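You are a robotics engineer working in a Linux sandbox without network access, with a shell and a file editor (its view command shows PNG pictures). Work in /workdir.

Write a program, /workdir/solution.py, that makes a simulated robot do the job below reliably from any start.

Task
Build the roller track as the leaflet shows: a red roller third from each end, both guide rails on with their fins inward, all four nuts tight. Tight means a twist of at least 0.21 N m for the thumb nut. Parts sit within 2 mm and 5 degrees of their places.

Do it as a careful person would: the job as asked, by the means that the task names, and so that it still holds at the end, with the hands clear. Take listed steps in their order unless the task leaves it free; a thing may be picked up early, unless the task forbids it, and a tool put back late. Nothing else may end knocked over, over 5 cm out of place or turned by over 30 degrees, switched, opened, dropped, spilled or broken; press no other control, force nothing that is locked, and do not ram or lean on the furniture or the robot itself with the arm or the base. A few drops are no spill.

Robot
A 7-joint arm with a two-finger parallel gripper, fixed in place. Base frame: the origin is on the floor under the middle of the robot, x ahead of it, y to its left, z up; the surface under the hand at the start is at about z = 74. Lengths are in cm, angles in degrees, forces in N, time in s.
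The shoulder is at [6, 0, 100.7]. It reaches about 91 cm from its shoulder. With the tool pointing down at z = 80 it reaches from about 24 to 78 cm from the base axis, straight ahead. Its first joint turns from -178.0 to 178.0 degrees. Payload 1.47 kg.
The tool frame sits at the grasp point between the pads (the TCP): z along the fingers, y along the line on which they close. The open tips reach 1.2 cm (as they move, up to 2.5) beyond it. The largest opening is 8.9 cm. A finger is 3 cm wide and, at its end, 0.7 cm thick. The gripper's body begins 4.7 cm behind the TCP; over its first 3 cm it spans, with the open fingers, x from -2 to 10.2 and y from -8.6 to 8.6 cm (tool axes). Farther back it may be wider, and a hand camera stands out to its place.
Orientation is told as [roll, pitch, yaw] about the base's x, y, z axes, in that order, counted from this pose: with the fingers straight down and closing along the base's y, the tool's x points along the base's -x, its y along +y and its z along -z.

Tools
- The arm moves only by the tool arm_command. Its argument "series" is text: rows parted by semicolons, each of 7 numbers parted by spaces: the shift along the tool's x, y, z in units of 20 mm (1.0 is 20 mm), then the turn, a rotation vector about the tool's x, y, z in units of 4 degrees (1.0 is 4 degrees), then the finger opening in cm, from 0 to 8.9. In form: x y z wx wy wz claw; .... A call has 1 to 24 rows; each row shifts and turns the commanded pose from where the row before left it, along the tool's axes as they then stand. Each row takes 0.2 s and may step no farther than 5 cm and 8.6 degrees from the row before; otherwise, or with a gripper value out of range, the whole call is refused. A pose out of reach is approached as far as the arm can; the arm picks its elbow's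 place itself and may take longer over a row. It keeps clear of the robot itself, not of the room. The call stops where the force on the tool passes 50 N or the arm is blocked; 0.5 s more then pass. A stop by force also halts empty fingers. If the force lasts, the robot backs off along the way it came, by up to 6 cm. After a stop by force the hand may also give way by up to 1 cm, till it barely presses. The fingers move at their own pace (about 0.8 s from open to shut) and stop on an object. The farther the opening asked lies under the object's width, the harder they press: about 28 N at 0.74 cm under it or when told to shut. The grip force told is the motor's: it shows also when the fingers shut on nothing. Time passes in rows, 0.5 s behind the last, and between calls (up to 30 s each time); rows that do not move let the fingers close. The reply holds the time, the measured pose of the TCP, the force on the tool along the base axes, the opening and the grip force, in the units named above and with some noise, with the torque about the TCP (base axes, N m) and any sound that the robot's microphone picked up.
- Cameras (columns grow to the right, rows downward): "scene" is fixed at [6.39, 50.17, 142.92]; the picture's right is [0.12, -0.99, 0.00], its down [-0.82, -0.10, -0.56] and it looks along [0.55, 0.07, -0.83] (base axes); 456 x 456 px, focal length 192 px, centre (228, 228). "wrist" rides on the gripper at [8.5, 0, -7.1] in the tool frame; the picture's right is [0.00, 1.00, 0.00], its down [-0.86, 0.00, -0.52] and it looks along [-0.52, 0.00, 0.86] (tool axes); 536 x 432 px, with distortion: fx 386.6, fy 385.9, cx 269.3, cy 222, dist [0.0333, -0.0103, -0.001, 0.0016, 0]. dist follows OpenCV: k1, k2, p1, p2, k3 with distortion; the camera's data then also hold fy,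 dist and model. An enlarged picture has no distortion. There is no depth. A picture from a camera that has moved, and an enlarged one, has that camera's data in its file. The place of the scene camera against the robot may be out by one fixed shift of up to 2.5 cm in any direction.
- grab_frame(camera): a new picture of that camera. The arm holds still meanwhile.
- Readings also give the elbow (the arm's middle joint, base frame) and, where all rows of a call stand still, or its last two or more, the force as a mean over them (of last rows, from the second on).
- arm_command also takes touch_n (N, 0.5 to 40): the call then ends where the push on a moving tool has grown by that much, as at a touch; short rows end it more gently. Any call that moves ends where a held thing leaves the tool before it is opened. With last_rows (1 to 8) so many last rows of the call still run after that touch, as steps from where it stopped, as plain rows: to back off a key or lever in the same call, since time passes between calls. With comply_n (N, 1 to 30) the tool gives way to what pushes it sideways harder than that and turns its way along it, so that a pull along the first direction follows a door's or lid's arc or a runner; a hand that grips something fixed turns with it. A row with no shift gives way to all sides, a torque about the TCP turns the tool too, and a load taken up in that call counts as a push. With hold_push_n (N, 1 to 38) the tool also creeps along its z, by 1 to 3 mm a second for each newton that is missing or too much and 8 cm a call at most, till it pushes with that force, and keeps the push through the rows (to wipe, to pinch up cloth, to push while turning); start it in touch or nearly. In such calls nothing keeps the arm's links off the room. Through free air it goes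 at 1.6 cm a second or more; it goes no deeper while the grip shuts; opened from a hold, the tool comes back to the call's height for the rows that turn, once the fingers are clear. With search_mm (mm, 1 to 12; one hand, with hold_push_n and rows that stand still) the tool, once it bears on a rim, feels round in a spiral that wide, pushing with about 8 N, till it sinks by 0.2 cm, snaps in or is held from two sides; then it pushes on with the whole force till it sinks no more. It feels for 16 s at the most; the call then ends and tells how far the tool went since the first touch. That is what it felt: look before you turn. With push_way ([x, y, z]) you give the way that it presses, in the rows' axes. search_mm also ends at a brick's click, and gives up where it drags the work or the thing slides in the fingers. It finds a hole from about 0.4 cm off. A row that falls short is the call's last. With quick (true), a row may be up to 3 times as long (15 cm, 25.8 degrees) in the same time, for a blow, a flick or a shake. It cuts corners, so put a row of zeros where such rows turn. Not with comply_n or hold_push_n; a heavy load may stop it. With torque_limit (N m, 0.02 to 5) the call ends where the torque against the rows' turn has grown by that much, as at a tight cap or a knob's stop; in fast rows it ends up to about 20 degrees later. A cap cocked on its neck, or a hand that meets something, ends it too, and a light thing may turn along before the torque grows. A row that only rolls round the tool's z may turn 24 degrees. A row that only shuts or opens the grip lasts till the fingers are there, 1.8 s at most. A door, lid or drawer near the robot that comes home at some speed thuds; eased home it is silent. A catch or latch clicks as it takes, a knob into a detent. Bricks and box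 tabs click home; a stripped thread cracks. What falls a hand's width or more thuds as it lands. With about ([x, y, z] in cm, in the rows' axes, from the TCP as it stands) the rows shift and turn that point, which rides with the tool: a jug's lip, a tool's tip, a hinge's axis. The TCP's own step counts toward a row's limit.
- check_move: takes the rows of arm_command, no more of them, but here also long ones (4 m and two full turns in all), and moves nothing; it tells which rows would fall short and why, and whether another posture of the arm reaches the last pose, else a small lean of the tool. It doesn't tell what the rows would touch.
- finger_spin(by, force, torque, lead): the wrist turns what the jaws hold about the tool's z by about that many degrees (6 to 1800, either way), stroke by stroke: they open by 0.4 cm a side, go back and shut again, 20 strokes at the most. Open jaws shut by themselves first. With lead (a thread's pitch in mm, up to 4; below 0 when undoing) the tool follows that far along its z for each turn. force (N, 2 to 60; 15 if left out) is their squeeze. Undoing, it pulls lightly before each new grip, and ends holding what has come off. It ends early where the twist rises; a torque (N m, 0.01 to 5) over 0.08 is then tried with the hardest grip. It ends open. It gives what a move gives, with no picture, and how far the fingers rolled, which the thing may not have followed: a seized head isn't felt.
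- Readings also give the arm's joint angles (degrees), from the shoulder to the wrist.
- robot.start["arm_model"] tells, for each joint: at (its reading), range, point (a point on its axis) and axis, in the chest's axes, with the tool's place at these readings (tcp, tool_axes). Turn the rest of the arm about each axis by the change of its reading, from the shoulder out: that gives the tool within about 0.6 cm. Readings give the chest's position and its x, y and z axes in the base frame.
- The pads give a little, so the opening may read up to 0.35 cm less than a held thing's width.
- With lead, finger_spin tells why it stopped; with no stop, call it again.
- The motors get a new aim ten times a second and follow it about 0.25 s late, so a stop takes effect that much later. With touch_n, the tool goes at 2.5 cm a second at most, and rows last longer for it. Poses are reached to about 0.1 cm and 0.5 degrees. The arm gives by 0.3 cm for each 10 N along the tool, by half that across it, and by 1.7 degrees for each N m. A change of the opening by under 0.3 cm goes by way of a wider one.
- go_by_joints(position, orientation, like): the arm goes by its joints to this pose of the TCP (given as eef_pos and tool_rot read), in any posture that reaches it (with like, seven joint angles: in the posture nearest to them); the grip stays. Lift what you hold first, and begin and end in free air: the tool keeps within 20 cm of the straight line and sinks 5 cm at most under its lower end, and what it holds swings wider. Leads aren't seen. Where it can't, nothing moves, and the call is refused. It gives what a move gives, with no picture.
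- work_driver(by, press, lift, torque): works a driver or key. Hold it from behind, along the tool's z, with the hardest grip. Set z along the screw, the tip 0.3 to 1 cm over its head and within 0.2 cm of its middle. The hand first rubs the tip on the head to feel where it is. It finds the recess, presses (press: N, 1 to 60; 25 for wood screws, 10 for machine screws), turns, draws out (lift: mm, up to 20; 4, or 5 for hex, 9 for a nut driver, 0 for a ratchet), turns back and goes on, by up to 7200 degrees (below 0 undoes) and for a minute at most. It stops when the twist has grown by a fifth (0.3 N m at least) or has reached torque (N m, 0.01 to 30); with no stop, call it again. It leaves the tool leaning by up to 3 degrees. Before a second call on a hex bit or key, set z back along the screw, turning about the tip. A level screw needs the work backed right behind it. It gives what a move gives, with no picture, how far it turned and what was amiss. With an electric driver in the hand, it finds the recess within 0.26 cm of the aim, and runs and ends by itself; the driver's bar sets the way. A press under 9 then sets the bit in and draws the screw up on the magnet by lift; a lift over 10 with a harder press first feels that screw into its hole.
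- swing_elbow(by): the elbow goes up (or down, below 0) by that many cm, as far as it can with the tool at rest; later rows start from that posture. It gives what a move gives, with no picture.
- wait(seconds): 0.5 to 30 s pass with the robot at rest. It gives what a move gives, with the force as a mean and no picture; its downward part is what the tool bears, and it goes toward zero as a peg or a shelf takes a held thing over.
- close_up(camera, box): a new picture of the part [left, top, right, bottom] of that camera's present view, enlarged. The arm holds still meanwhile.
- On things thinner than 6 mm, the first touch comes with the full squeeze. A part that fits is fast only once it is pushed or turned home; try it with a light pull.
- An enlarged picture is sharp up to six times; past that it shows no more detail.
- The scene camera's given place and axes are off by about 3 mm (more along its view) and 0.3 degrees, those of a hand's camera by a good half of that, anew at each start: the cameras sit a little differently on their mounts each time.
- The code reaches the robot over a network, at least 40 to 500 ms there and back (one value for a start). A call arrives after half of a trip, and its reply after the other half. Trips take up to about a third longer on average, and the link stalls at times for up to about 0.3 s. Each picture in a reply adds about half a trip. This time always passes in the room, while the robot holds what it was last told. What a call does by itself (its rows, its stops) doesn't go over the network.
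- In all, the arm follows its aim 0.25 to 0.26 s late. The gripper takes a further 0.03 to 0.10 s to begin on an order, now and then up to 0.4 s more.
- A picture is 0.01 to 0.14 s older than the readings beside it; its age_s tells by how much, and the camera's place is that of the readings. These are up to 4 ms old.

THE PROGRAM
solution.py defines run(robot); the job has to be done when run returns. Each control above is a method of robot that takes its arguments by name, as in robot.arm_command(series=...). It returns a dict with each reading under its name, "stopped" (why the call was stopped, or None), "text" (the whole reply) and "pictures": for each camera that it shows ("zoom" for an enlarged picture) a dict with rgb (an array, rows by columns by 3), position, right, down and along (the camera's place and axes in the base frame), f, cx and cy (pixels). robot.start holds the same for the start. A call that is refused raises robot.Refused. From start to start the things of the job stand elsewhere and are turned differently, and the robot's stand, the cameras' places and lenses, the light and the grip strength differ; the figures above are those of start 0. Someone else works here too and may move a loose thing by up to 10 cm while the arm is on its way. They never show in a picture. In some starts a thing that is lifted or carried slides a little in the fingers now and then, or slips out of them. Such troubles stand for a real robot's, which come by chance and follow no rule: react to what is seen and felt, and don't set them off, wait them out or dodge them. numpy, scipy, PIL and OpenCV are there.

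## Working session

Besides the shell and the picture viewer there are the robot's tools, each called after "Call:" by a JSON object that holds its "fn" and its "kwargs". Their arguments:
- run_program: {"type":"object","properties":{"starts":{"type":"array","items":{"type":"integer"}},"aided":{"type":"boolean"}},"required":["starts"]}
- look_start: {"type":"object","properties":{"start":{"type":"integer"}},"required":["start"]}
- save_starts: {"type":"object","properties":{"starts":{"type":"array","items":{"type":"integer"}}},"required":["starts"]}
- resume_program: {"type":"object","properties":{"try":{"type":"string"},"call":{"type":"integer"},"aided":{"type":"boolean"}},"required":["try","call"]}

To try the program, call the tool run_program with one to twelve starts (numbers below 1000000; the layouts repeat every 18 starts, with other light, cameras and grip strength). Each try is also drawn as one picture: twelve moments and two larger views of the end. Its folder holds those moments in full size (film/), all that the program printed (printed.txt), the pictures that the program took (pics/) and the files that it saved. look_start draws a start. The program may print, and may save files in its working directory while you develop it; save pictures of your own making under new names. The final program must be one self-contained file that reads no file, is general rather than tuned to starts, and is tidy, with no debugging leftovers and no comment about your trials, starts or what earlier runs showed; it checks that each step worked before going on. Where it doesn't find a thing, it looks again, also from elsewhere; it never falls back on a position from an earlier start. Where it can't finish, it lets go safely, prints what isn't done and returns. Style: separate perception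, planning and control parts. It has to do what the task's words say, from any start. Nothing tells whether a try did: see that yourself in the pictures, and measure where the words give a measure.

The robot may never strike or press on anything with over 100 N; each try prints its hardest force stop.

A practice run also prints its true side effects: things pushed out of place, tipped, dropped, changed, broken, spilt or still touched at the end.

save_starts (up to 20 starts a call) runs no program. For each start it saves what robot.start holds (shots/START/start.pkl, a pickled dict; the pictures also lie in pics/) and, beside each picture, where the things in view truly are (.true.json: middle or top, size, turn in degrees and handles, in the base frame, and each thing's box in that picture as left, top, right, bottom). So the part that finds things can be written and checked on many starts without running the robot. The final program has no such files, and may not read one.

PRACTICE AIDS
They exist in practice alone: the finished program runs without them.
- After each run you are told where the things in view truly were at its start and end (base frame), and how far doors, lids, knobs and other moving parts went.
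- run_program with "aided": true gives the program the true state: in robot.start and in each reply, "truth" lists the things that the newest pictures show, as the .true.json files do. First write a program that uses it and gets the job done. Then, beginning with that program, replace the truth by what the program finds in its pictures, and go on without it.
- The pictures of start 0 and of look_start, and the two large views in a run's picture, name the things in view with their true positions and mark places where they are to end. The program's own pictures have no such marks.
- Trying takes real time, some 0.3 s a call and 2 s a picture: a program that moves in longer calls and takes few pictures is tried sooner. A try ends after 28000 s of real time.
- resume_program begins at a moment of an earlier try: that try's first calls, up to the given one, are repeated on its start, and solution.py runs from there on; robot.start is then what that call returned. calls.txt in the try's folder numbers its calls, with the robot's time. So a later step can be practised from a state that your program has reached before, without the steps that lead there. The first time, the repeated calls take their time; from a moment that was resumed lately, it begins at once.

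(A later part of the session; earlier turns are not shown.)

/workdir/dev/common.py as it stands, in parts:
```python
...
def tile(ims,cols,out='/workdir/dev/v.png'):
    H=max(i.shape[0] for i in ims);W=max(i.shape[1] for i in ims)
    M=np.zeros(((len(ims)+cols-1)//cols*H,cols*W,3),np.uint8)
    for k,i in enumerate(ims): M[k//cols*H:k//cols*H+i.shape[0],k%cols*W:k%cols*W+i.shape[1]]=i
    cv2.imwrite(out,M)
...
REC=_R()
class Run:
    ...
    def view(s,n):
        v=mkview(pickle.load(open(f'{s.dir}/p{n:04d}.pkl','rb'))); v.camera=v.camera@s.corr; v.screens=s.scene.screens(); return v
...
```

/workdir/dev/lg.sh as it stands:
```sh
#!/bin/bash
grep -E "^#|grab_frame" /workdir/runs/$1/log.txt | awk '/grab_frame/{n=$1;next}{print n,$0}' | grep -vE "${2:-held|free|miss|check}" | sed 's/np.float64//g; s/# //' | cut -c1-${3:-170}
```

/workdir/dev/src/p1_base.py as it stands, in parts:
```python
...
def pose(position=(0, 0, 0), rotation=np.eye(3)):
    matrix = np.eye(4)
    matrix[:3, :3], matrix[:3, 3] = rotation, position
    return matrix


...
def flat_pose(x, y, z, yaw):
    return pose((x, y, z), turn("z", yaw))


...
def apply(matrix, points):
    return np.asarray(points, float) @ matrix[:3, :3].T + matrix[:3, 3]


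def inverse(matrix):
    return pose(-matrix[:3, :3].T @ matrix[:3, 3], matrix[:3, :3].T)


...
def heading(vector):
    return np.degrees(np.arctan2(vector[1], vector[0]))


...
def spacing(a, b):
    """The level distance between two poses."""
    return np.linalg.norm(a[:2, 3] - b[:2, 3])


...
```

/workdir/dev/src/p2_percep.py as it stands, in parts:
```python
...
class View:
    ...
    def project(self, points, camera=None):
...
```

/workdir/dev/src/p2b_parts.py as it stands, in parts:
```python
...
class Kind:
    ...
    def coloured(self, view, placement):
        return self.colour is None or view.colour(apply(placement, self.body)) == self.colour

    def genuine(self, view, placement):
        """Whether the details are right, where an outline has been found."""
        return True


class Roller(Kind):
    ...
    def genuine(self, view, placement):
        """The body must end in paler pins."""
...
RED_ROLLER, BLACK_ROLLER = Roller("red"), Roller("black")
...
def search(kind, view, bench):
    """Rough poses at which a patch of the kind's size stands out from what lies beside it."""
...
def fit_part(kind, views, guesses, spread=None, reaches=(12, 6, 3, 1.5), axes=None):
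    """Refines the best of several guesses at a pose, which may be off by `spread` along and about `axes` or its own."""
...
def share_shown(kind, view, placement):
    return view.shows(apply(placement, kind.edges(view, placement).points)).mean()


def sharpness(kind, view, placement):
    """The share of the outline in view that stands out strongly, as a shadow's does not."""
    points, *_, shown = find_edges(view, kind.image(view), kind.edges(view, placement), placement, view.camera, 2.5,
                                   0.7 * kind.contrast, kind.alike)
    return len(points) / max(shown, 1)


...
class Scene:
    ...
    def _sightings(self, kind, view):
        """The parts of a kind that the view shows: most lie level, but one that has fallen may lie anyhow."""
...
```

Call:
{"fn": "run_program", "kwargs": {"starts": [120,121,122,123,124,125,126,127,128,129,130,131]}}

```text
start 120: the program ran to its end; ended at 1441 s after 481 calls; force stops 0; side effects: none; picture: runs/030_start120/film.png
truly, at the start (base frame, cm): roller middle [18.2, 50.7, 75.6], turned -34.0 degrees; roller middle [20.9, 48.8, 75.6], turned -34.0 degrees; brake roller middle [29.1, 43.2, 75.6], turned -34.0 degrees; roller middle [23.7, 46.9, 75.6], turned -34.0 degrees; roller middle [26.4, 45.1, 75.6], turned -34.0 degrees; roller middle [61.3, 14.0, 75.6], turned -54.0 degrees; roller middle [63.2, 11.4, 75.6], turned -54.0 degrees; brake roller middle [59.4, 16.7, 75.6], turned -54.0 degrees; roller middle [65.2, 8.7, 75.6], turned -54.0 degrees; roller middle [67.1, 6.0, 75.6], turned -54.0 degrees; guide rail middle [53.4, 38.8, 75.1], turned -42.0 degrees; guide rail middle [53.2, 50.4, 75.1], turned 134.0 degrees; thumb nut middle [37.1, 56.7,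 74.7], turned -91.0 degrees; thumb nut middle [32.0, 65.3, 74.7], turned -123.0 degrees; thumb nut middle [72.5, 19.4, 74.7], turned 96.0 degrees; thumb nut middle [65.3, -6.0, 74.7], turned -2.0 degrees
truly, at the end (base frame, cm): roller middle [32.0, 42.1, 74.7], turned 135.0 degrees; roller middle [39.4, 38.1, 76.8], turned -45.0 degrees; brake roller middle [41.2, 36.2, 76.8], turned -45.0 degrees; roller middle [43.1, 34.5, 76.8], turned -45.0 degrees; roller middle [45.0, 32.6, 76.8], turned -45.0 degrees; roller middle [46.8, 30.8, 76.8], turned -45.0 degrees; roller middle [48.6, 28.9, 76.8], turned -45.0 degrees; brake roller middle [50.4, 27.2, 76.8], turned -45.0 degrees; roller middle [52.3, 25.3, 76.8], turned -45.0 degrees; roller middle [37.5, 40.0, 76.8], turned -45.0 degrees; guide rail middle [53.4, 38.8, 75.1], turned -42.0 degrees; guide rail middle [53.2, 50.4, 75.1], turned 134.0 degrees; thumb nut middle [37.1, 56.7, 74.7], turned -91.0 degrees; thumb nut middle [32.0, 65.3, 74.7], turned -123.0 degrees; thumb nut middle [72.5, 19.4, 74.7], turned 96.0 degrees; roller rest middle [23.5, 47.1, 74.9], turned -35.0 degrees
black roller in slot 1: the part slipped out of the fingers
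black roller in slot 10: no loose black roller is to be seen
black roller in slot 10: no loose black roller is to be seen
black roller in slot 10: no loose black roller is to be seen
black roller in slot 10: no loose black roller is to be seen
black roller in slot 10: no loose black roller is to be seen
black roller in slot 10: no loose black roller is to be seen
black roller in slot 10: no loose black roller is to be seen
black roller in slot 10: no loose black roller is to be seen
Stopped: gave up on the black roller in slot 10
Not done: black roller in slot 10, near guide rail, far guide rail, near left nut, near right nut, far left nut, far right nut.

start 121: the program ran to its end; ended at 1437 s after 449 calls; force stops 0; side effects: none; picture: runs/030_start121/film.png
truly, at the start (base frame, cm): roller middle [11.9, 45.5, 75.6], turned -37.0 degrees; roller middle [14.5, 43.5, 75.6], turned -37.0 degrees; brake roller middle [22.3, 37.5, 75.6], turned -37.0 degrees; roller middle [17.1, 41.5, 75.6], turned -37.0 degrees; roller middle [19.7, 39.5, 75.6], turned -37.0 degrees; roller middle [55.7, 6.8, 75.6], turned -58.0 degrees; roller middle [57.4, 4.0, 75.6], turned -58.0 degrees; brake roller middle [54.0, 9.6, 75.6], turned -58.0 degrees; roller middle [59.1, 1.2, 75.6], turned -58.0 degrees; roller middle [60.9, -1.7, 75.6], turned -58.0 degrees; guide rail middle [53.4, 35.7, 75.1], turned -45.0 degrees; guide rail middle [57.8, 40.3, 75.1], turned 135.0 degrees; thumb nut middle [32.0, 20.0, 74.7], turned 76.0 degrees; thumb nut middle [40.4, 60.4, 74.7], turned 49.0 degrees; thumb nut middle [66.9, 15.5, 74.7], turned 106.0 degrees; thumb nut middle [82.1, 18.7, 74.7], turned 133.0 degrees
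truly, at the end (base frame, cm): roller middle [34.0, 36.4, 76.8], turned -45.0 degrees; roller middle [35.8, 34.5, 76.8], turned -45.0 degrees; brake roller middle [37.7, 32.8, 76.8], turned -45.0 degrees; roller middle [39.5, 30.9, 76.8], turned -45.0 degrees; roller middle [41.3, 29.0, 76.8], turned -45.0 degrees; roller middle [43.1, 27.2, 76.8], turned -45.0 degrees; roller middle [45.0, 25.4, 76.8], turned -45.0 degrees; brake roller middle [46.9, 23.6, 76.8], turned -45.0 degrees; roller middle [48.7, 21.7, 76.8], turned -45.0 degrees; roller middle [50.5, 19.9, 76.8], turned 135.0 degrees; guide rail middle [47.2, 33.1, 78.7], turned -45.0 degrees; guide rail middle [37.3, 23.2, 78.7], turned 135.0 degrees; thumb nut middle [26.9, 33.2, 78.8], turned 65.0 degrees; thumb nut middle [37.2, 43.6, 78.8], turned 77.0 degrees; thumb nut middle [47.4, 12.7, 78.8], turned 80.0 degrees; thumb nut middle [57.7, 23.1, 78.8], turned 162.0 degrees
black roller in slot 6: the part slipped out of the fingers
black roller in slot 10: the part slipped out of the fingers
near guide rail: the fingers did not close on the part
The roller track is built.

start 122: the program ran to its end; ended at 1472 s after 455 calls; force stops 0; side effects: none; picture: runs/030_start122/film.png
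truly, at the start (base frame, cm): roller middle [18.0, 63.0, 75.6], turned -50.0 degrees; roller middle [20.1, 60.5, 75.6], turned -50.0 degrees; brake roller middle [26.4, 52.9, 75.6], turned -50.0 degrees; roller middle [22.2, 58.0, 75.6], turned -50.0 degrees; roller middle [24.3, 55.4, 75.6], turned -50.0 degrees; roller middle [57.5, 19.9, 75.6], turned -56.0 degrees; roller middle [59.3, 17.3, 75.6], turned -56.0 degrees; brake roller middle [55.7, 22.6, 75.6], turned -56.0 degrees; roller middle [61.2, 14.5, 75.6], turned -56.0 degrees; roller middle [63.1, 11.7, 75.6], turned -56.0 degrees; guide rail middle [56.5, 43.8, 75.1], turned -46.0 degrees; guide rail middle [54.0, 54.4, 75.1], turned 130.0 degrees; thumb nut middle [29.4, 67.6, 74.7], turned 12.0 degrees; thumb nut middle [31.8, 79.2, 74.7], turned -65.0 degrees; thumb nut middle [70.2, 38.4, 74.7], turned -4.0 degrees; thumb nut middle [69.4, 25.2, 74.7], turned 158.0 degrees
truly, at the end (base frame, cm): roller middle [34.0, 50.6, 76.8], turned -45.0 degrees; roller middle [35.8, 48.6, 76.8], turned -45.0 degrees; brake roller middle [37.6, 46.9, 76.8], turned -45.0 degrees; roller middle [39.6, 45.1, 76.8], turned -45.0 degrees; roller middle [41.3, 43.2, 76.8], turned -45.0 degrees; roller middle [43.2, 41.4, 76.8], turned -45.0 degrees; roller middle [45.1, 39.6, 76.8], turned -45.0 degrees; brake roller middle [46.8, 37.7, 76.8], turned -45.0 degrees; roller middle [48.7, 35.9, 76.8], turned -45.0 degrees; roller middle [50.6, 34.0, 76.8], turned -45.0 degrees; guide rail middle [47.2, 47.2, 78.7], turned -45.0 degrees; guide rail middle [37.4, 37.3, 78.7], turned 135.0 degrees; thumb nut middle [26.9, 47.4, 78.8], turned 18.0 degrees; thumb nut middle [57.7, 37.2, 78.8], turned -37.0 degrees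; thumb nut middle [37.2, 57.7, 78.8], turned -32.0 degrees; thumb nut middle [47.4, 26.9, 78.8], turned 143.0 degrees
far left nut: there is no free spot for the nut
far left nut: the fingers did not close on the part
The roller track is built.

start 123: the program ran to its end; ended at 1995 s after 664 calls; force stops 0; side effects: none; picture: runs/030_start123/film.png
truly, at the start (base frame, cm): roller middle [44.5, 28.4, 75.6], turned -87.0 degrees; roller middle [44.7, 25.1, 75.6], turned -87.0 degrees; brake roller middle [45.3, 15.2, 75.6], turned -87.0 degrees; roller middle [44.9, 21.8, 75.6], turned -87.0 degrees; roller middle [45.1, 18.5, 75.6], turned -87.0 degrees; roller middle [45.7, -29.2, 75.6], turned -62.0 degrees; roller middle [47.2, -32.0, 75.6], turned -62.0 degrees; brake roller middle [44.1, -26.3, 75.6], turned -62.0 degrees; roller middle [48.7, -35.0, 75.6], turned -62.0 degrees; roller middle [50.3, -37.9, 75.6], turned -62.0 degrees; guide rail middle [65.6, -8.1, 75.1], turned -90.0 degrees; guide rail middle [70.5, -7.3, 75.1], turned 88.0 degrees; thumb nut middle [60.7, 14.0, 74.7], turned 3.0 degrees; thumb nut middle [64.2, 28.2, 74.7], turned -180.0 degrees; thumb nut middle [67.6, -29.8, 74.7], turned 44.0 degrees; thumb nut middle [65.5, -43.6, 74.7], turned -142.0 degrees
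truly, at the end (base frame, cm): roller middle [54.8, 4.1, 76.8], turned -90.0 degrees; roller middle [54.7, -16.8, 76.8], turned -90.0 degrees; brake roller middle [54.8, 1.5, 76.8], turned -90.0 degrees; roller middle [54.9, -1.1, 76.8], turned -90.0 degrees; roller middle [54.9, -3.7, 76.8], turned -90.0 degrees; roller middle [54.9, -6.3, 76.8], turned -90.0 degrees; roller middle [54.8, -8.9, 76.8], turned -90.0 degrees; brake roller middle [54.7, -11.6, 76.8], turned -90.0 degrees; roller middle [54.9, 6.7, 76.8], turned -90.0 degrees; roller middle [54.7, -14.1, 76.8], turned -90.0 degrees; guide rail middle [61.8, -5.1, 78.7], turned -90.0 degrees; guide rail middle [47.8, -5.1, 78.7], turned 90.0 degrees; thumb nut middle [47.5, 9.5, 78.8], turned 50.0 degrees; thumb nut middle [62.1, 9.5, 78.8], turned -157.0 degrees; thumb nut middle [47.5, -19.5, 78.8], turned 14.0 degrees; thumb nut middle [62.1, -19.5, 78.8], turned -166.0 degrees
black roller in slot 4: the part slipped out of the fingers
black roller in slot 2: the part slipped out of the fingers
black roller in slot 9: the part slipped out of the fingers
black roller in slot 1: the fingers met something on the way down
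far guide rail: the fingers met something on the way down
far guide rail: the fingers met something on the way down
far guide rail: the part slipped out of the fingers
far guide rail: the fingers did not close on the part
far guide rail: the part slipped out of the fingers
The roller track is built.

start 124: the program ran to its end; ended at 1382 s after 410 calls; force stops 0; side effects: none; picture: runs/030_start124/film.png
truly, at the start (base frame, cm): roller middle [13.8, 53.9, 75.6], turned -40.0 degrees; roller middle [16.4, 51.8, 75.6], turned -40.0 degrees; brake roller middle [24.0, 45.5, 75.6], turned -40.0 degrees; roller middle [18.9, 49.7, 75.6], turned -40.0 degrees; roller middle [21.5, 47.6, 75.6], turned -40.0 degrees; roller middle [50.7, 13.7, 75.6], turned -52.0 degrees; roller middle [52.6, 11.2, 75.6], turned -52.0 degrees; brake roller middle [48.6, 16.3, 75.6], turned -52.0 degrees; roller middle [54.7, 8.6, 75.6], turned -52.0 degrees; roller middle [56.8, 5.9, 75.6], turned -52.0 degrees; guide rail middle [57.0, 38.9, 75.1], turned -43.0 degrees; guide rail middle [55.8, 48.6, 75.1], turned 132.0 degrees; thumb nut middle [34.4, 59.4, 74.7], turned 157.0 degrees; thumb nut middle [26.9, 65.5, 74.7], turned 162.0 degrees; thumb nut middle [31.6, 26.7, 74.7], turned -47.0 degrees; thumb nut middle [80.0, 27.2, 74.7], turned -117.0 degrees
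truly, at the end (base frame, cm): roller middle [34.0, 43.4, 76.8], turned -45.0 degrees; roller middle [35.8, 41.6, 76.8], turned -45.0 degrees; brake roller middle [37.7, 39.8, 76.8], turned -45.0 degrees; roller middle [39.5, 37.9, 76.8], turned -45.0 degrees; roller middle [41.4, 36.2, 76.8], turned -45.0 degrees; roller middle [43.2, 34.2, 76.8], turned -45.0 degrees; roller middle [45.0, 32.4, 76.8], turned -45.0 degrees; brake roller middle [46.9, 30.6, 76.8], turned -45.0 degrees; roller middle [48.8, 28.8, 76.8], turned -45.0 degrees; roller middle [50.6, 27.0, 76.8], turned -45.0 degrees; guide rail middle [47.2, 40.2, 78.7], turned -45.0 degrees; guide rail middle [37.3, 30.2, 78.7], turned 135.0 degrees; thumb nut middle [37.2, 50.6, 78.8], turned 158.0 degrees; thumb nut middle [57.7, 30.1, 78.8], turned 91.0 degrees; thumb nut middle [26.9, 40.3, 78.8], turned -64.0 degrees; leaflet middle [62.5, 64.4, 87.3], turned -39.0 degrees
The roller track is built.

start 125: the program ran to its end; ended at 1454 s after 443 calls; force stops 0; side effects: none; picture: runs/030_start125/film.png
truly, at the start (base frame, cm): roller middle [17.1, 54.5, 75.6], turned -52.0 degrees; roller middle [19.1, 51.9, 75.6], turned -52.0 degrees; brake roller middle [25.2, 44.1, 75.6], turned -52.0 degrees; roller middle [21.1, 49.3, 75.6], turned -52.0 degrees; roller middle [23.2, 46.7, 75.6], turned -52.0 degrees; roller middle [63.2, 19.3, 75.6], turned -53.0 degrees; roller middle [65.1, 16.7, 75.6], turned -53.0 degrees; brake roller middle [61.2, 22.0, 75.6], turned -53.0 degrees; roller middle [67.1, 14.1, 75.6], turned -53.0 degrees; roller middle [69.1, 11.4, 75.6], turned -53.0 degrees; guide rail middle [50.6, 47.3, 75.1], turned -46.0 degrees;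 guide rail middle [54.9, 52.5, 75.1], turned 137.0 degrees; thumb nut middle [32.2, 31.5, 74.7], turned -45.0 degrees; thumb nut middle [36.2, 67.7, 74.7], turned 61.0 degrees; thumb nut middle [68.3, 37.5, 74.7], turned -86.0 degrees
truly, at the end (base frame, cm): roller middle [37.5, 47.0, 76.8], turned -45.0 degrees; roller middle [39.3, 45.2, 76.8], turned -45.0 degrees; brake roller middle [41.2, 43.3, 76.8], turned -45.0 degrees; roller middle [44.9, 39.7, 76.8], turned -45.0 degrees; roller middle [43.1, 41.5, 76.8], turned -45.0 degrees; roller middle [46.7, 37.8, 76.8], turned -45.0 degrees; roller middle [48.6, 36.0, 76.8], turned -45.0 degrees; brake roller middle [50.4, 34.1, 76.8], turned -45.0 degrees; roller middle [54.0, 30.5, 76.8], turned -45.0 degrees; guide rail middle [50.8, 43.7, 78.7], turned -45.0 degrees; guide rail middle [40.9, 33.8, 78.7], turned 135.0 degrees; thumb nut middle [30.4, 43.8, 78.8], turned -68.0 degrees; thumb nut middle [40.7, 54.2, 78.8], turned 24.0 degrees; thumb nut middle [61.2, 33.7, 78.8], turned 167.0 degrees; roller rest middle [21.2, 49.2, 74.9], turned -52.0 degrees
The roller track is built.

start 126: the program ran to its end; ended at 1502 s after 459 calls; force stops 0; side effects: none; picture: runs/030_start126/film.png
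truly, at the start (base frame, cm): roller middle [10.1, 53.7, 75.6], turned -27.0 degrees; roller middle [13.1, 52.2, 75.6], turned -27.0 degrees; brake roller middle [21.9, 47.7, 75.6], turned -27.0 degrees; roller middle [16.0, 50.7, 75.6], turned -27.0 degrees; roller middle [18.9, 49.2, 75.6], turned -27.0 degrees; roller middle [50.1, 17.9, 75.6], turned -32.0 degrees; roller middle [52.8, 16.2, 75.6], turned -32.0 degrees; brake roller middle [47.3, 19.7, 75.6], turned -32.0 degrees; roller middle [55.6, 14.4, 75.6], turned -32.0 degrees; roller middle [58.4, 12.6, 75.6], turned -32.0 degrees; guide rail middle [46.2, 47.3, 75.1], turned -44.0 degrees; guide rail middle [49.8, 51.8, 75.1], turned 138.0 degrees; thumb nut middle [26.7, 62.8, 74.7], turned 122.0 degrees; thumb nut middle [33.8, 66.9, 74.7], turned -25.0 degrees; thumb nut middle [62.4, 35.5, 74.7], turned -168.0 degrees; thumb nut middle [74.4, 34.2, 74.7], turned -82.0 degrees
truly, at the end (base frame, cm): roller middle [30.5, 47.1, 76.8], turned -45.0 degrees; roller middle [32.3, 45.1, 76.8], turned -45.0 degrees; brake roller middle [34.1, 43.3, 76.8], turned -45.0 degrees; roller middle [36.0, 41.6, 76.8], turned -45.0 degrees; roller middle [37.8, 39.6, 76.8], turned -45.0 degrees; roller middle [39.7, 37.9, 76.8], turned -45.0 degrees; roller middle [41.5, 36.1, 76.8], turned -45.0 degrees; brake roller middle [43.3, 34.2, 76.8], turned -45.0 degrees; roller middle [45.1, 32.2, 76.8], turned -45.0 degrees; roller middle [47.0, 30.4, 76.8], turned -45.0 degrees; guide rail middle [43.8, 43.7, 78.7], turned -45.0 degrees; guide rail middle [33.8, 33.7, 78.7], turned 135.0 degrees; thumb nut middle [23.3, 43.8, 78.8], turned 93.0 degrees; thumb nut middle [33.6, 54.2, 78.8], turned -16.0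 degrees; thumb nut middle [43.8, 23.3, 78.8], turned -170.0 degrees; thumb nut middle [54.2, 33.7, 78.8], turned -113.0 degrees
near right nut: the fingers did not close on the part
The roller track is built.

start 127: the program ran to its end; ended at 1367 s after 422 calls; force stops 0; side effects: none; picture: runs/030_start127/film.png
truly, at the start (base frame, cm): roller middle [18.6, 59.2, 75.6], turned -40.0 degrees; roller middle [21.1, 57.1, 75.6], turned -40.0 degrees; brake roller middle [28.7, 50.7, 75.6], turned -40.0 degrees; roller middle [23.6, 55.0, 75.6], turned -40.0 degrees; roller middle [26.2, 52.9, 75.6], turned -40.0 degrees; roller middle [61.6, 14.1, 75.6], turned -36.0 degrees; roller middle [64.2, 12.2, 75.6], turned -36.0 degrees; brake roller middle [58.9, 16.0, 75.6], turned -36.0 degrees; roller middle [66.8, 10.3, 75.6], turned -36.0 degrees; roller middle [69.6, 8.3, 75.6], turned -36.0 degrees; guide rail middle [51.6, 45.2, 75.1], turned -45.0 degrees; guide rail middle [54.9, 47.9, 75.1], turned 135.0 degrees; thumb nut middle [26.2, 29.5, 74.7], turned -85.0 degrees; roller rest middle [23.7, 55.0, 74.9], turned -40.0 degrees
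truly, at the end (base frame, cm): roller middle [34.0, 43.6, 76.8], turned -45.0 degrees; roller middle [35.9, 41.6, 76.8], turned -45.0 degrees; brake roller middle [37.7, 39.8, 76.8], turned -45.0 degrees; roller middle [39.5, 38.0, 76.8], turned -45.0 degrees; roller middle [41.3, 36.2, 76.8], turned -45.0 degrees; roller middle [45.0, 32.4, 76.8], turned -45.0 degrees; roller middle [43.2, 34.3, 76.8], turned -45.0 degrees; brake roller middle [46.9, 30.7, 76.8], turned -45.0 degrees; roller middle [48.7, 28.8, 76.8], turned -45.0 degrees; roller middle [50.6, 26.9, 76.8], turned -45.0 degrees; guide rail middle [47.3, 40.2, 78.7], turned -45.0 degrees; guide rail middle [37.4, 30.3, 78.7], turned 135.0 degrees; thumb nut middle [26.9, 40.3, 78.8], turned -111.0 degrees; thumb nut middle [37.2, 50.6, 78.8], turned -139.0 degrees; thumb nut middle [47.4, 19.8, 78.8], turned -61.0 degrees; thumb nut middle [57.7, 30.1, 78.8], turned 2.0 degrees
far right nut: the fingers did not close on the part
The roller track is built.

start 128: the program ran to its end; ended at 1330 s after 412 calls; force stops 0; side effects: none; picture: runs/030_start128/film.png
truly, at the start (base frame, cm): roller middle [39.8, 27.8, 75.6], turned -89.0 degrees; roller middle [39.8, 24.5, 75.6], turned -89.0 degrees; brake roller middle [39.9, 14.6, 75.6], turned -89.0 degrees; roller middle [39.8, 21.2, 75.6], turned -89.0 degrees; roller middle [39.9, 17.9, 75.6], turned -89.0 degrees; roller middle [34.5, -30.2, 75.6], turned -92.0 degrees; roller middle [34.4, -33.4, 75.6], turned -92.0 degrees; brake roller middle [34.6, -26.9, 75.6], turned -92.0 degrees; roller middle [34.2, -36.7, 75.6], turned -92.0 degrees; roller middle [34.1, -40.1, 75.6], turned -92.0 degrees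; guide rail middle [56.2, -4.5, 75.1], turned -83.0 degrees; guide rail middle [62.7, -5.0, 75.1], turned 90.0 degrees; thumb nut middle [55.4, 24.4, 74.7], turned 31.0 degrees; thumb nut middle [53.9, 19.1, 74.7], turned 100.0 degrees; thumb nut middle [44.8, -29.0, 74.7], turned -120.0 degrees; thumb nut middle [61.4, -44.3, 74.7], turned -136.0 degrees
truly, at the end (base frame, cm): roller middle [44.8, 6.7, 76.8], turned -90.0 degrees; roller middle [44.7, 4.1, 76.8], turned -90.0 degrees; brake roller middle [44.8, 1.5, 76.8], turned -90.0 degrees; roller middle [44.8, -1.1, 76.8], turned -90.0 degrees; roller middle [44.8, -3.7, 76.8], turned -90.0 degrees; roller middle [44.8, -6.3, 76.8], turned -90.0 degrees; roller middle [44.7, -8.9, 76.8], turned -90.0 degrees; brake roller middle [44.7, -11.5, 76.8], turned -90.0 degrees; roller middle [44.8, -14.1, 76.8], turned -90.0 degrees; roller middle [44.9, -16.7, 76.8], turned -90.0 degrees; guide rail middle [51.8, -5.0, 78.7], turned -90.0 degrees; guide rail middle [37.8, -5.1, 78.7], turned 90.0 degrees; thumb nut middle [52.1, 9.5, 78.8], turned 34.0 degrees; thumb nut middle [37.5, 9.5, 78.8], turned -17.0 degrees; thumb nut middle [52.1, -19.5, 78.8], turned -67.0 degrees; thumb nut middle [37.5, -19.5, 78.8], turned -157.0 degrees
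near right nut: the fingers did not close on the part
The roller track is built.

start 129: the program ran to its end; ended at 1342 s after 420 calls; force stops 0; side effects: none; picture: runs/030_start129/film.png
truly, at the start (base frame, cm): roller middle [20.8, 45.0, 75.6], turned -36.0 degrees; roller middle [23.5, 43.1, 75.6], turned -36.0 degrees; brake roller middle [31.5, 37.3, 75.6], turned -36.0 degrees; roller middle [26.1, 41.2, 75.6], turned -36.0 degrees; roller middle [28.8, 39.3, 75.6], turned -36.0 degrees; roller middle [58.3, 1.1, 75.6], turned -59.0 degrees; roller middle [59.9, -1.6, 75.6], turned -59.0 degrees; brake roller middle [56.6, 4.0, 75.6], turned -59.0 degrees; roller middle [61.6, -4.5, 75.6], turned -59.0 degrees; roller middle [63.3, -7.4, 75.6], turned -59.0 degrees; guide rail middle [54.0, 31.3, 75.1], turned -45.0 degrees; guide rail middle [59.2, 34.9, 75.1], turned 139.0 degrees; thumb nut middle [49.4, 53.1, 74.7], turned -143.0 degrees; thumb nut middle [33.4, 57.9, 74.7], turned 15.0 degrees; thumb nut middle [72.8, 19.4, 74.7], turned -154.0 degrees; thumb nut middle [80.0, 10.4, 74.7], turned 35.0 degrees
truly, at the end (base frame, cm): roller middle [37.5, 32.9, 76.8], turned -45.0 degrees; roller middle [39.4, 31.0, 76.8], turned -45.0 degrees; brake roller middle [41.3, 29.2, 76.8], turned -45.0 degrees; roller middle [43.0, 27.3, 76.8], turned -45.0 degrees; roller middle [44.9, 25.5, 76.8], turned -45.0 degrees; roller middle [46.7, 23.7, 76.8], turned -45.0 degrees; roller middle [48.6, 21.9, 76.8], turned -45.0 degrees; brake roller middle [50.3, 20.0, 76.8], turned -45.0 degrees; roller middle [52.2, 18.2, 76.8], turned -45.0 degrees; roller middle [54.1, 16.3, 76.8], turned -45.0 degrees; guide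 rail middle [50.8, 29.5, 78.7], turned -45.0 degrees; guide rail middle [40.9, 19.6, 78.7], turned 135.0 degrees; thumb nut middle [40.7, 40.0, 78.8], turned 92.0 degrees; thumb nut middle [30.4, 29.7, 78.8], turned -29.0 degrees; thumb nut middle [61.2, 19.5, 78.8], turned -175.0 degrees; leaflet middle [71.6, 52.8, 87.3], turned -38.0 degrees
near right nut: the fingers did not close on the part
The roller track is built.

start 130: the program ran to its end; ended at 1280 s after 399 calls; force stops 0; side effects: none; picture: runs/030_start130/film.png
truly, at the start (base frame, cm): roller middle [57.3, 5.8, 75.6], turned -47.0 degrees; roller middle [59.5, 3.4, 75.6], turned -47.0 degrees; brake roller middle [55.1, 8.2, 75.6], turned -47.0 degrees; roller middle [61.8, 1.0, 75.6], turned -47.0 degrees; roller middle [64.1, -1.4, 75.6], turned -47.0 degrees; guide rail middle [51.4, 45.1, 75.1], turned -43.0 degrees; guide rail middle [62.7, 44.4, 75.1], turned 138.0 degrees; thumb nut middle [66.9, 25.8, 74.7], turned 39.0 degrees; thumb nut middle [80.1, 3.5, 74.7], turned 109.0 degrees; roller rest middle [59.6, 3.4, 74.9], turned -47.0 degrees; roller rest middle [24.6, 48.0, 74.9], turned -37.0 degrees
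truly, at the end (base frame, cm): roller middle [37.5, 40.0, 76.8], turned -45.0 degrees; roller middle [39.4, 38.0, 76.8], turned -45.0 degrees; brake roller middle [41.2, 36.2, 76.8], turned -45.0 degrees; roller middle [43.1, 34.5, 76.8], turned -45.0 degrees; roller middle [44.9, 32.6, 76.8], turned -45.0 degrees; roller middle [46.8, 30.8, 76.8], turned -45.0 degrees; roller middle [48.5, 28.9, 76.8], turned -45.0 degrees; brake roller middle [50.4, 27.0, 76.8], turned -45.0 degrees; roller middle [52.2, 25.2, 76.8], turned -45.0 degrees; roller middle [54.1, 23.4, 76.8], turned -45.0 degrees; guide rail middle [50.7, 36.7, 78.7], turned -45.0 degrees; guide rail middle [40.9, 26.7, 78.7], turned 135.0 degrees; thumb nut middle [30.4, 36.8, 78.8], turned -82.0 degrees; thumb nut middle [40.7, 47.1, 78.8], turned 35.0 degrees; thumb nut middle [61.2, 26.6, 78.8], turned 104.0 degrees; leaflet middle [72.1, 61.3, 87.3], turned -52.0 degrees
The roller track is built.

start 131: the program ran to its end; ended at 1268 s after 388 calls; force stops 0; side effects: none; picture: runs/030_start131/film.png
truly, at the start (base frame, cm): roller middle [0.1, 60.4, 75.6], turned -36.0 degrees; roller middle [2.7, 58.4, 75.6], turned -36.0 degrees; brake roller middle [10.7, 52.6, 75.6], turned -36.0 degrees; roller middle [5.4, 56.5, 75.6], turned -36.0 degrees; roller middle [8.0, 54.5, 75.6], turned -36.0 degrees; roller middle [42.5, 18.0, 75.6], turned -40.0 degrees; roller middle [44.9, 15.9, 75.6], turned -40.0 degrees; brake roller middle [39.9, 20.1, 75.6], turned -40.0 degrees; roller middle [47.4, 13.8, 75.6], turned -40.0 degrees; roller middle [50.0, 11.6, 75.6], turned -40.0 degrees; guide rail middle [33.9, 52.5, 75.1], turned -41.0 degrees; guide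 rail middle [39.5, 56.1, 75.1], turned 134.0 degrees; thumb nut middle [21.5, 68.6, 74.7], turned -93.0 degrees; thumb nut middle [15.4, 74.0, 74.7], turned 72.0 degrees; thumb nut middle [52.6, 34.7, 74.7], turned -133.0 degrees; thumb nut middle [62.4, 32.1, 74.7], turned 25.0 degrees
truly, at the end (base frame, cm): roller middle [19.8, 50.6, 76.8], turned -45.0 degrees; roller middle [21.7, 48.6, 76.8], turned -45.0 degrees; brake roller middle [23.5, 46.8, 76.8], turned -45.0 degrees; roller middle [25.3, 45.0, 76.8], turned -45.0 degrees; roller middle [27.2, 43.2, 76.8], turned -45.0 degrees; roller middle [29.1, 41.4, 76.8], turned -45.0 degrees; roller middle [30.9, 39.5, 76.8], turned -45.0 degrees; brake roller middle [32.8, 37.8, 76.8], turned -45.0 degrees; roller middle [34.6, 35.8, 76.8], turned -45.0 degrees; roller middle [36.4, 33.9, 76.8], turned -45.0 degrees; guide rail middle [33.1, 47.1, 78.7], turned -45.0 degrees; guide rail middle [23.2, 37.3, 78.7], turned 135.0 degrees; thumb nut middle [12.7, 47.4, 78.8], turned -112.0 degrees; thumb nut middle [23.0, 57.7, 78.8], turned 50.0 degrees; thumb nut middle [33.2, 26.9, 78.8], turned -151.0 degrees; thumb nut middle [43.6, 37.2, 78.8], turned 10.0 degrees
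far left nut: the fingers did not close on the part
The roller track is built.
```

```bash
cd /workdir/dev; ./lg.sh 030_start120 "free|miss|check|held" 200 | sed -n '/slot 1 0/,$p' | head -50; grep -c grab_frame ../runs/030_start120/log.txt
```

```text
177 ===== black roller in slot 1 0
179 hint [18.083, 50.8, 75.622] 0.971 [([18.2, 50.8, 75.6], 0.96)]
181 refit [18.176, 50.755, 75.494] tilt 1.932 dev 0.318 sup 0.942
181 grasp [18.18, 50.765, 77.522] tw -21.05 lean 0.0 2.4 0.027 None
181 SETBACK the part slipped out of the fingers
181 ===== black roller in slot 1 1
198 outlined [-16.534, -0.633, 0.632] 89.989 0.149 score 0.85685784 sup 0.593 dev 0.241 [True, True, True, True]
198 outlined [-15.351, -1.614, 2.49] 104.006 20.946 score 0.6405998 sup 0.275 dev 0.337 [True, False, True, True]
198 outlined [12.613, -5.356, 2.778] 171.739 21.959 score 0.6218621 sup 0.387 dev 0.296 [False, True, True, True]
198 outlined [5.443, 0.065, 4.007] 89.89 0.139 score 0.60024285 sup 0.599 dev 0.14 [True, False, False, True]
198 covering [0.26, 0.0, 3.9] 0.0 -6.0
200 hint [66.988, 6.232, 75.622] 0.949 [([66.7, 6.1, 75.6], 0.92)]
202 refit [66.996, 6.251, 75.534] tilt 0.846 dev 0.171 sup 0.947
202 grasp [67.006, 6.259, 77.522] tw 30.228 lean 0.0 2.4 0.056 None
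210 height 0.02 [[-5.655, -0.01, 0.01], [5.645, 0.003, 0.03]]
218 ===== black roller in slot 10 0
220 hint [31.434, 17.91, 75.622] 0.498 []
224 hint [32.096, 17.196, 75.622] 0.509 []
244 SETBACK no loose black roller is to be seen
244 ===== black roller in slot 10 1
254 outlined [-16.519, -0.817, 0.607] 89.946 0.066 score 0.82423276 sup 0.628 dev 0.169 [True, True, True, True]
254 outlined [-8.029, 0.072, 3.932] 89.942 0.3 score 0.6229821 sup 0.469 dev 0.098 [True, True, True, True]
254 outlined [5.437, 0.05, 4.049] 89.988 0.126 score 0.60621965 sup 0.6 dev 0.171 [True, False, False, True]
254 outlined [12.8, -5.469, 2.542] 174.09 14.724 score 0.6008127 sup 0.368 dev 0.971 [False, True, True, True]
254 covering [-2.86, 0.0, 3.9] 0.0 -7.0
258 hint [32.141, 17.154, 75.622] 0.546 []
278 SETBACK no loose black roller is to be seen
278 ===== black roller in slot 10 2
288 outlined [-16.541, -1.189, 0.6] 89.947 0.147 score 0.8462163 sup 0.619 dev 0.193 [True, True, True, True]
288 outlined [-8.022, 0.089, 3.868] 89.989 0.224 score 0.63366735 sup 0.535 dev 0.111 [True, True, True, True]
288 outlined [12.723, -5.321, 2.947] 172.291 20.319 score 0.6085119 sup 0.401 dev 0.243 [False, True, True, True]
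288 outlined [5.439, 0.041, 4.01] 90.285 0.324 score 0.6065514 sup 0.662 dev 0.156 [True, False, False, True]
288 covering [2.86, 0.0, 3.9] 0.0 -5.5
309 SETBACK no loose black roller is to be seen
309 ===== black roller in slot 10 3
319 outlined [-16.541, -2.363, 0.586] 89.889 0.04 score 0.8344747 sup 0.64 dev 0.208 [True, True, True, True]
319 outlined [-8.015, 0.069, 3.874] 89.949 0.401 score 0.6291179 sup 0.513 dev 0.107 [True, True, True, True]
319 outlined [5.519, 0.059, 3.917] 90.716 1.131 score 0.60280687 sup 0.667 dev 0.172 [False, False, False, True]
319 outlined [12.665, -5.333, 2.738] 172.808 21.597 score 0.6023505 sup 0.356 dev 0.323 [True, True, True, True]
319 covering [0.26, 0.0, 3.9] 0.0 -7.0
323 hint [32.237, 17.071, 75.622] 0.534 []
343 SETBACK no loose black roller is to be seen
343 ===== black roller in slot 10 4
355 outlined [-16.539, -0.64, 0.612] 89.946 0.103 score 0.82960874 sup 0.648 dev 0.242 [True, True, True, True]
355 outlined [-8.339, 1.008, 4.023] 93.826 1.798 score 0.6410929 sup 0.354 dev 0.236 [True, True, True, True]
355 outlined [13.072, -5.571, 2.238] 172.367 19.332 score 0.60043603 sup 0.384 dev 0.758 [True, True, True, True]
355 outlined [5.444, 0.053, 4.005] 89.961 0.161 score 0.5826984 sup 0.601 dev 0.134 [True, False, False, True]
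355 covering [-2.86, 0.0, 3.9] 0.0 -6.5
359 hint [32.042, 17.259, 75.622] 0.509 []
379 SETBACK no loose black roller is to be seen
184
```

View /workdir/runs/030_start120/film.png

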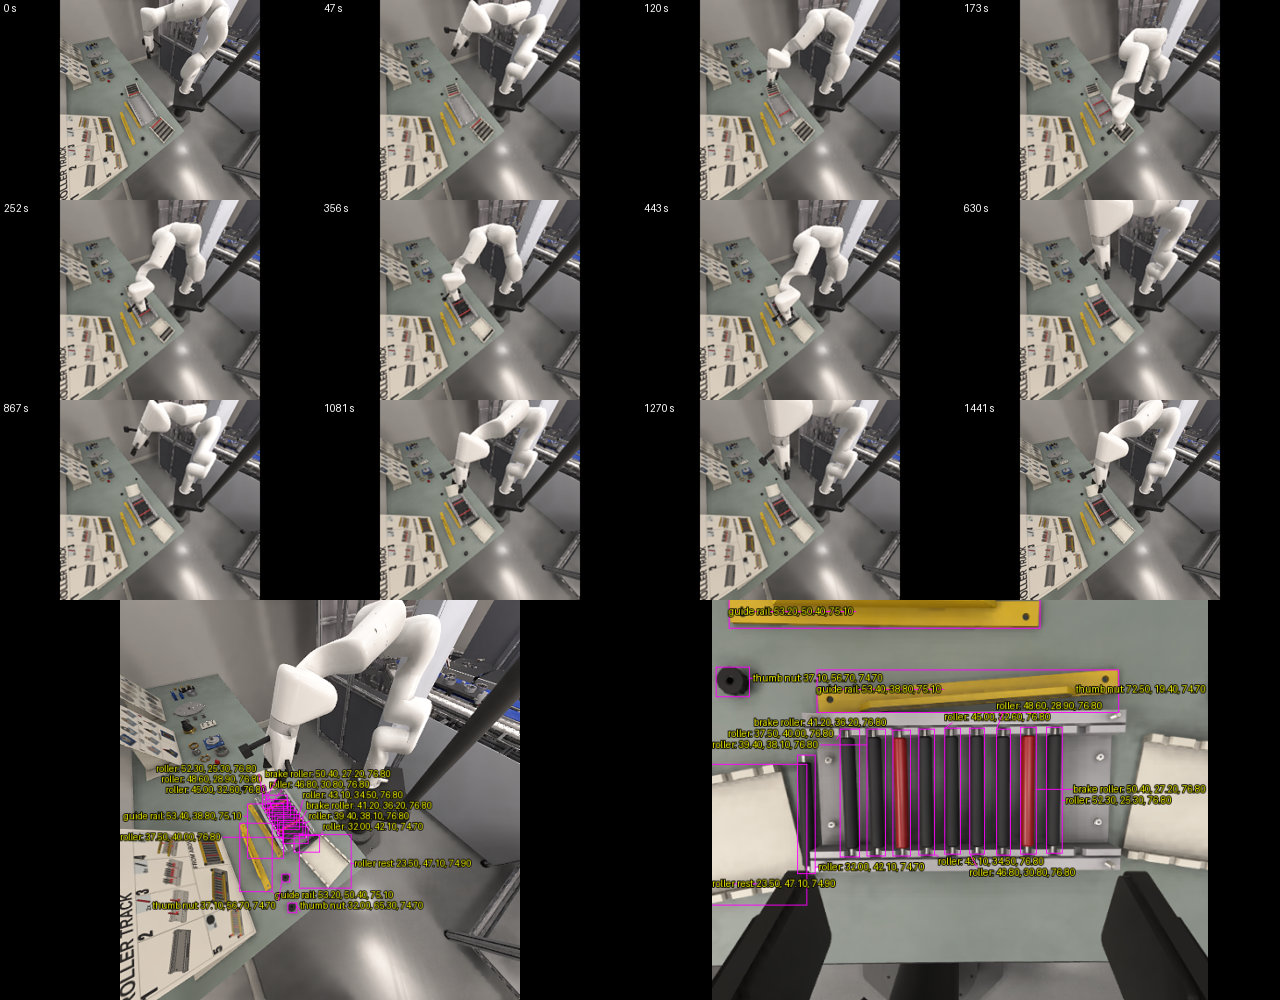

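```bash
cd /workdir/dev; grep grab_frame ../runs/030_start120/log.txt | awk '$1>185 && $1<260{printf "%s ",$1}'; cat > t33.py <<'E'
from common import *
R=Run('030_start120'); c=np.array([32.0,42.1,74.7]); print(apply(inverse(R.frame),c))
ims=[]
for n in [n for n in R.have if 185<n<200 or 244<n<255]:
    v=R.view(n); u,w=v.project(c[None])[0]
    im=cv2.resize(np.uint8(v.rgb[:,:,::-1]),None,fx=2,fy=2,interpolation=cv2.INTER_CUBIC)
    if not(0<u<536 and 0<w<432): continue
    im=cv2.copyMakeBorder(im,250,250,250,250,0)[int(2*w):int(2*w)+500,int(2*u):int(2*u)+500].copy(); cv2.putText(im,str(n),(5,22),0,.7,(0,0,255),2); ims.append(im)
tile(ims[:6],3)
E
python3 t33.py
```

```text
190 192 194 196 198 200 202 210 218 220 222 224 226 228 230 232 234 236 238 240 242 244 246 248 250 252 254 256 258 [-17.0891777   -2.45334961   0.67820904]
```

View /workdir/dev/v.png

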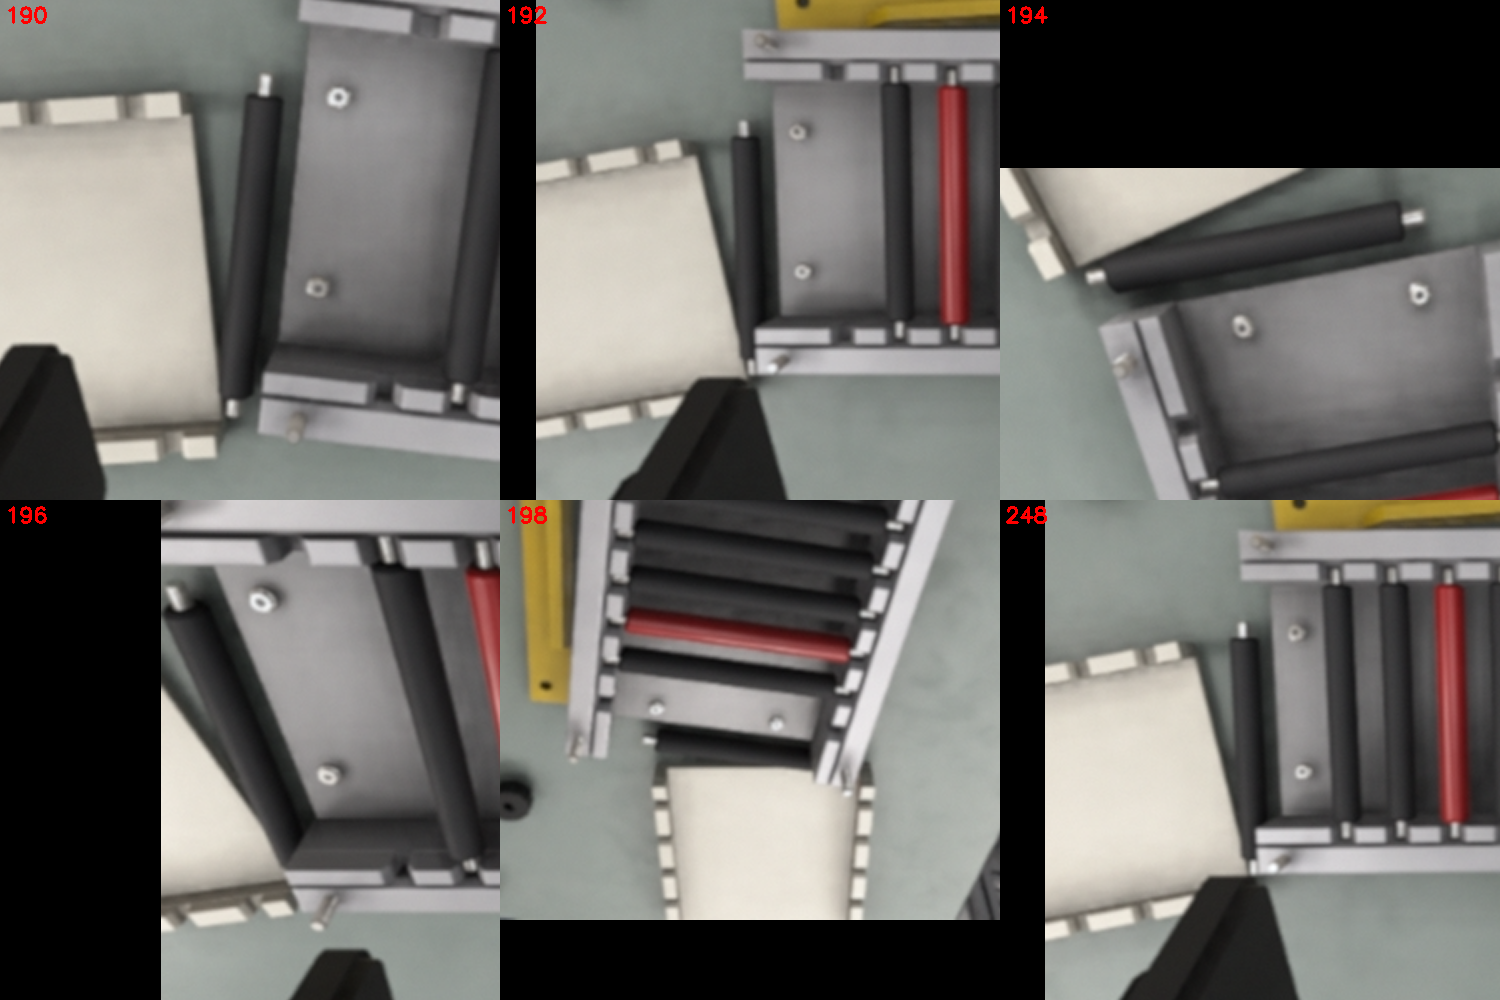

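```bash
cd /workdir/dev; cat > t34.py <<'E'
from common import *
REC.on=False
R=Run('030_start120'); sc=R.scene; c=np.array([32.0,42.1,74.7]); kind=BLACK_ROLLER
T=flat_pose(*c,135)
for n in [n for n in R.have if 185<n<300]:
    v=R.view(n)
    if share_shown(kind,v,T)<0.5: continue
    p,f=fit_part(kind,[v],[T])
    r=[x for x in search(kind,v,sc.bench) if spacing(x,T)<3]
    s=f'{n} shown {share_shown(kind,v,T):.2f} true-fit sup {f.support:.2f} sharp {sharpness(kind,v,p):.2f} col {kind.coloured(v,p)} gen {kind.genuine(v,p)} z {p[2,3]:.1f} | rough {[(x[:2,3].round(1).tolist(),round(heading(x[:3,0]))) for x in r]}'
    print(s,[(x.pose[:3,3].round(1).tolist(),round(x.sureness,2)) for x in sc._sightings(kind,v) if spacing(x.pose,T)<3])
E
python3 t34.py
```

```text
190 shown 1.00 true-fit sup 0.06 sharp 0.04 col False gen False z 74.5 | rough [([32.5, 42.1], 40)] []
192 shown 1.00 true-fit sup 0.04 sharp 0.04 col False gen False z 74.7 | rough [([32.7, 42.1], 40)] []
194 shown 0.71 true-fit sup 0.09 sharp 0.06 col False gen False z 75.0 | rough [([31.2, 41.2], 40)] []
196 shown 0.76 true-fit sup 0.10 sharp 0.07 col False gen False z 74.5 | rough [([33.8, 42.5], 40)] []
198 shown 1.00 true-fit sup 0.12 sharp 0.08 col False gen False z 74.1 | rough [([34.1, 42.3], 40)] []
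210 shown 0.87 true-fit sup 0.04 sharp 0.02 col False gen False z 74.6 | rough [([33.8, 42.9], 40)] []
218 shown 1.00 true-fit sup 0.10 sharp 0.08 col False gen False z 75.2 | rough [([33.2, 42.3], 40)] []
222 shown 0.64 true-fit sup 0.13 sharp 0.13 col False gen True z 74.9 | rough [([32.4, 42.0], 40)] []
226 shown 1.00 true-fit sup 0.05 sharp 0.04 col False gen False z 74.7 | rough [([31.9, 42.1], 40)] []
232 shown 1.00 true-fit sup 0.12 sharp 0.10 col False gen False z 74.5 | rough [([32.6, 41.9], 40)] []
234 shown 1.00 true-fit sup 0.05 sharp 0.04 col False gen False z 74.6 | rough [([31.8, 42.2], 40)] []
238 shown 1.00 true-fit sup 0.12 sharp 0.10 col False gen False z 74.8 | rough [([32.4, 42.1], 45)] []
244 shown 1.00 true-fit sup 0.09 sharp 0.08 col False gen False z 74.9 | rough [([32.9, 42.1], 40)] []
248 shown 1.00 true-fit sup 0.09 sharp 0.10 col False gen False z 74.7 | rough [([33.3, 42.5], 40)] []
250 shown 0.71 true-fit sup 0.15 sharp 0.05 col False gen False z 74.8 | rough [([31.2, 41.1], 40)] []
252 shown 0.76 true-fit sup 0.15 sharp 0.12 col False gen True z 75.1 | rough [([33.7, 42.3], 40)] []
254 shown 1.00 true-fit sup 0.09 sharp 0.09 col False gen False z 74.2 | rough [([34.1, 42.1], 40)] []
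256 shown 0.68 true-fit sup 0.14 sharp 0.13 col False gen True z 74.8 | rough [([32.9, 42.4], 40)] []
260 shown 1.00 true-fit sup 0.09 sharp 0.05 col False gen False z 74.7 | rough [([32.1, 42.1], 40)] []
266 shown 1.00 true-fit sup 0.10 sharp 0.10 col False gen False z 74.9 | rough [([32.7, 42.0], 40)] []
268 shown 1.00 true-fit sup 0.10 sharp 0.03 col False gen False z 74.8 | rough [([32.0, 42.3], 40)] []
272 shown 1.00 true-fit sup 0.12 sharp 0.08 col False gen False z 74.5 | rough [([32.4, 42.1], 40)] []
278 shown 1.00 true-fit sup 0.11 sharp 0.09 col False gen False z 75.0 | rough [([33.6, 42.7], 40)] []
282 shown 1.00 true-fit sup 0.10 sharp 0.10 col False gen False z 74.7 | rough [([33.3, 42.5], 40)] []
284 shown 0.70 true-fit sup 0.13 sharp 0.05 col False gen False z 74.6 | rough [([32.4, 42.2], 40)] []
286 shown 0.77 true-fit sup 0.14 sharp 0.13 col False gen True z 75.1 | rough [([33.8, 42.5], 40)] []
288 shown 1.00 true-fit sup 0.15 sharp 0.06 col False gen False z 74.2 | rough [([34.2, 42.2], 40)] []
290 shown 0.66 true-fit sup 0.15 sharp 0.15 col False gen True z 74.7 | rough [([32.9, 42.4], 40)] []
292 shown 1.00 true-fit sup 0.10 sharp 0.06 col False gen False z 74.8 | rough [([32.2, 42.3], 40)] []
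298 shown 1.00 true-fit sup 0.09 sharp 0.10 col False gen False z 74.6 | rough [([32.5, 41.9], 40)] []
```

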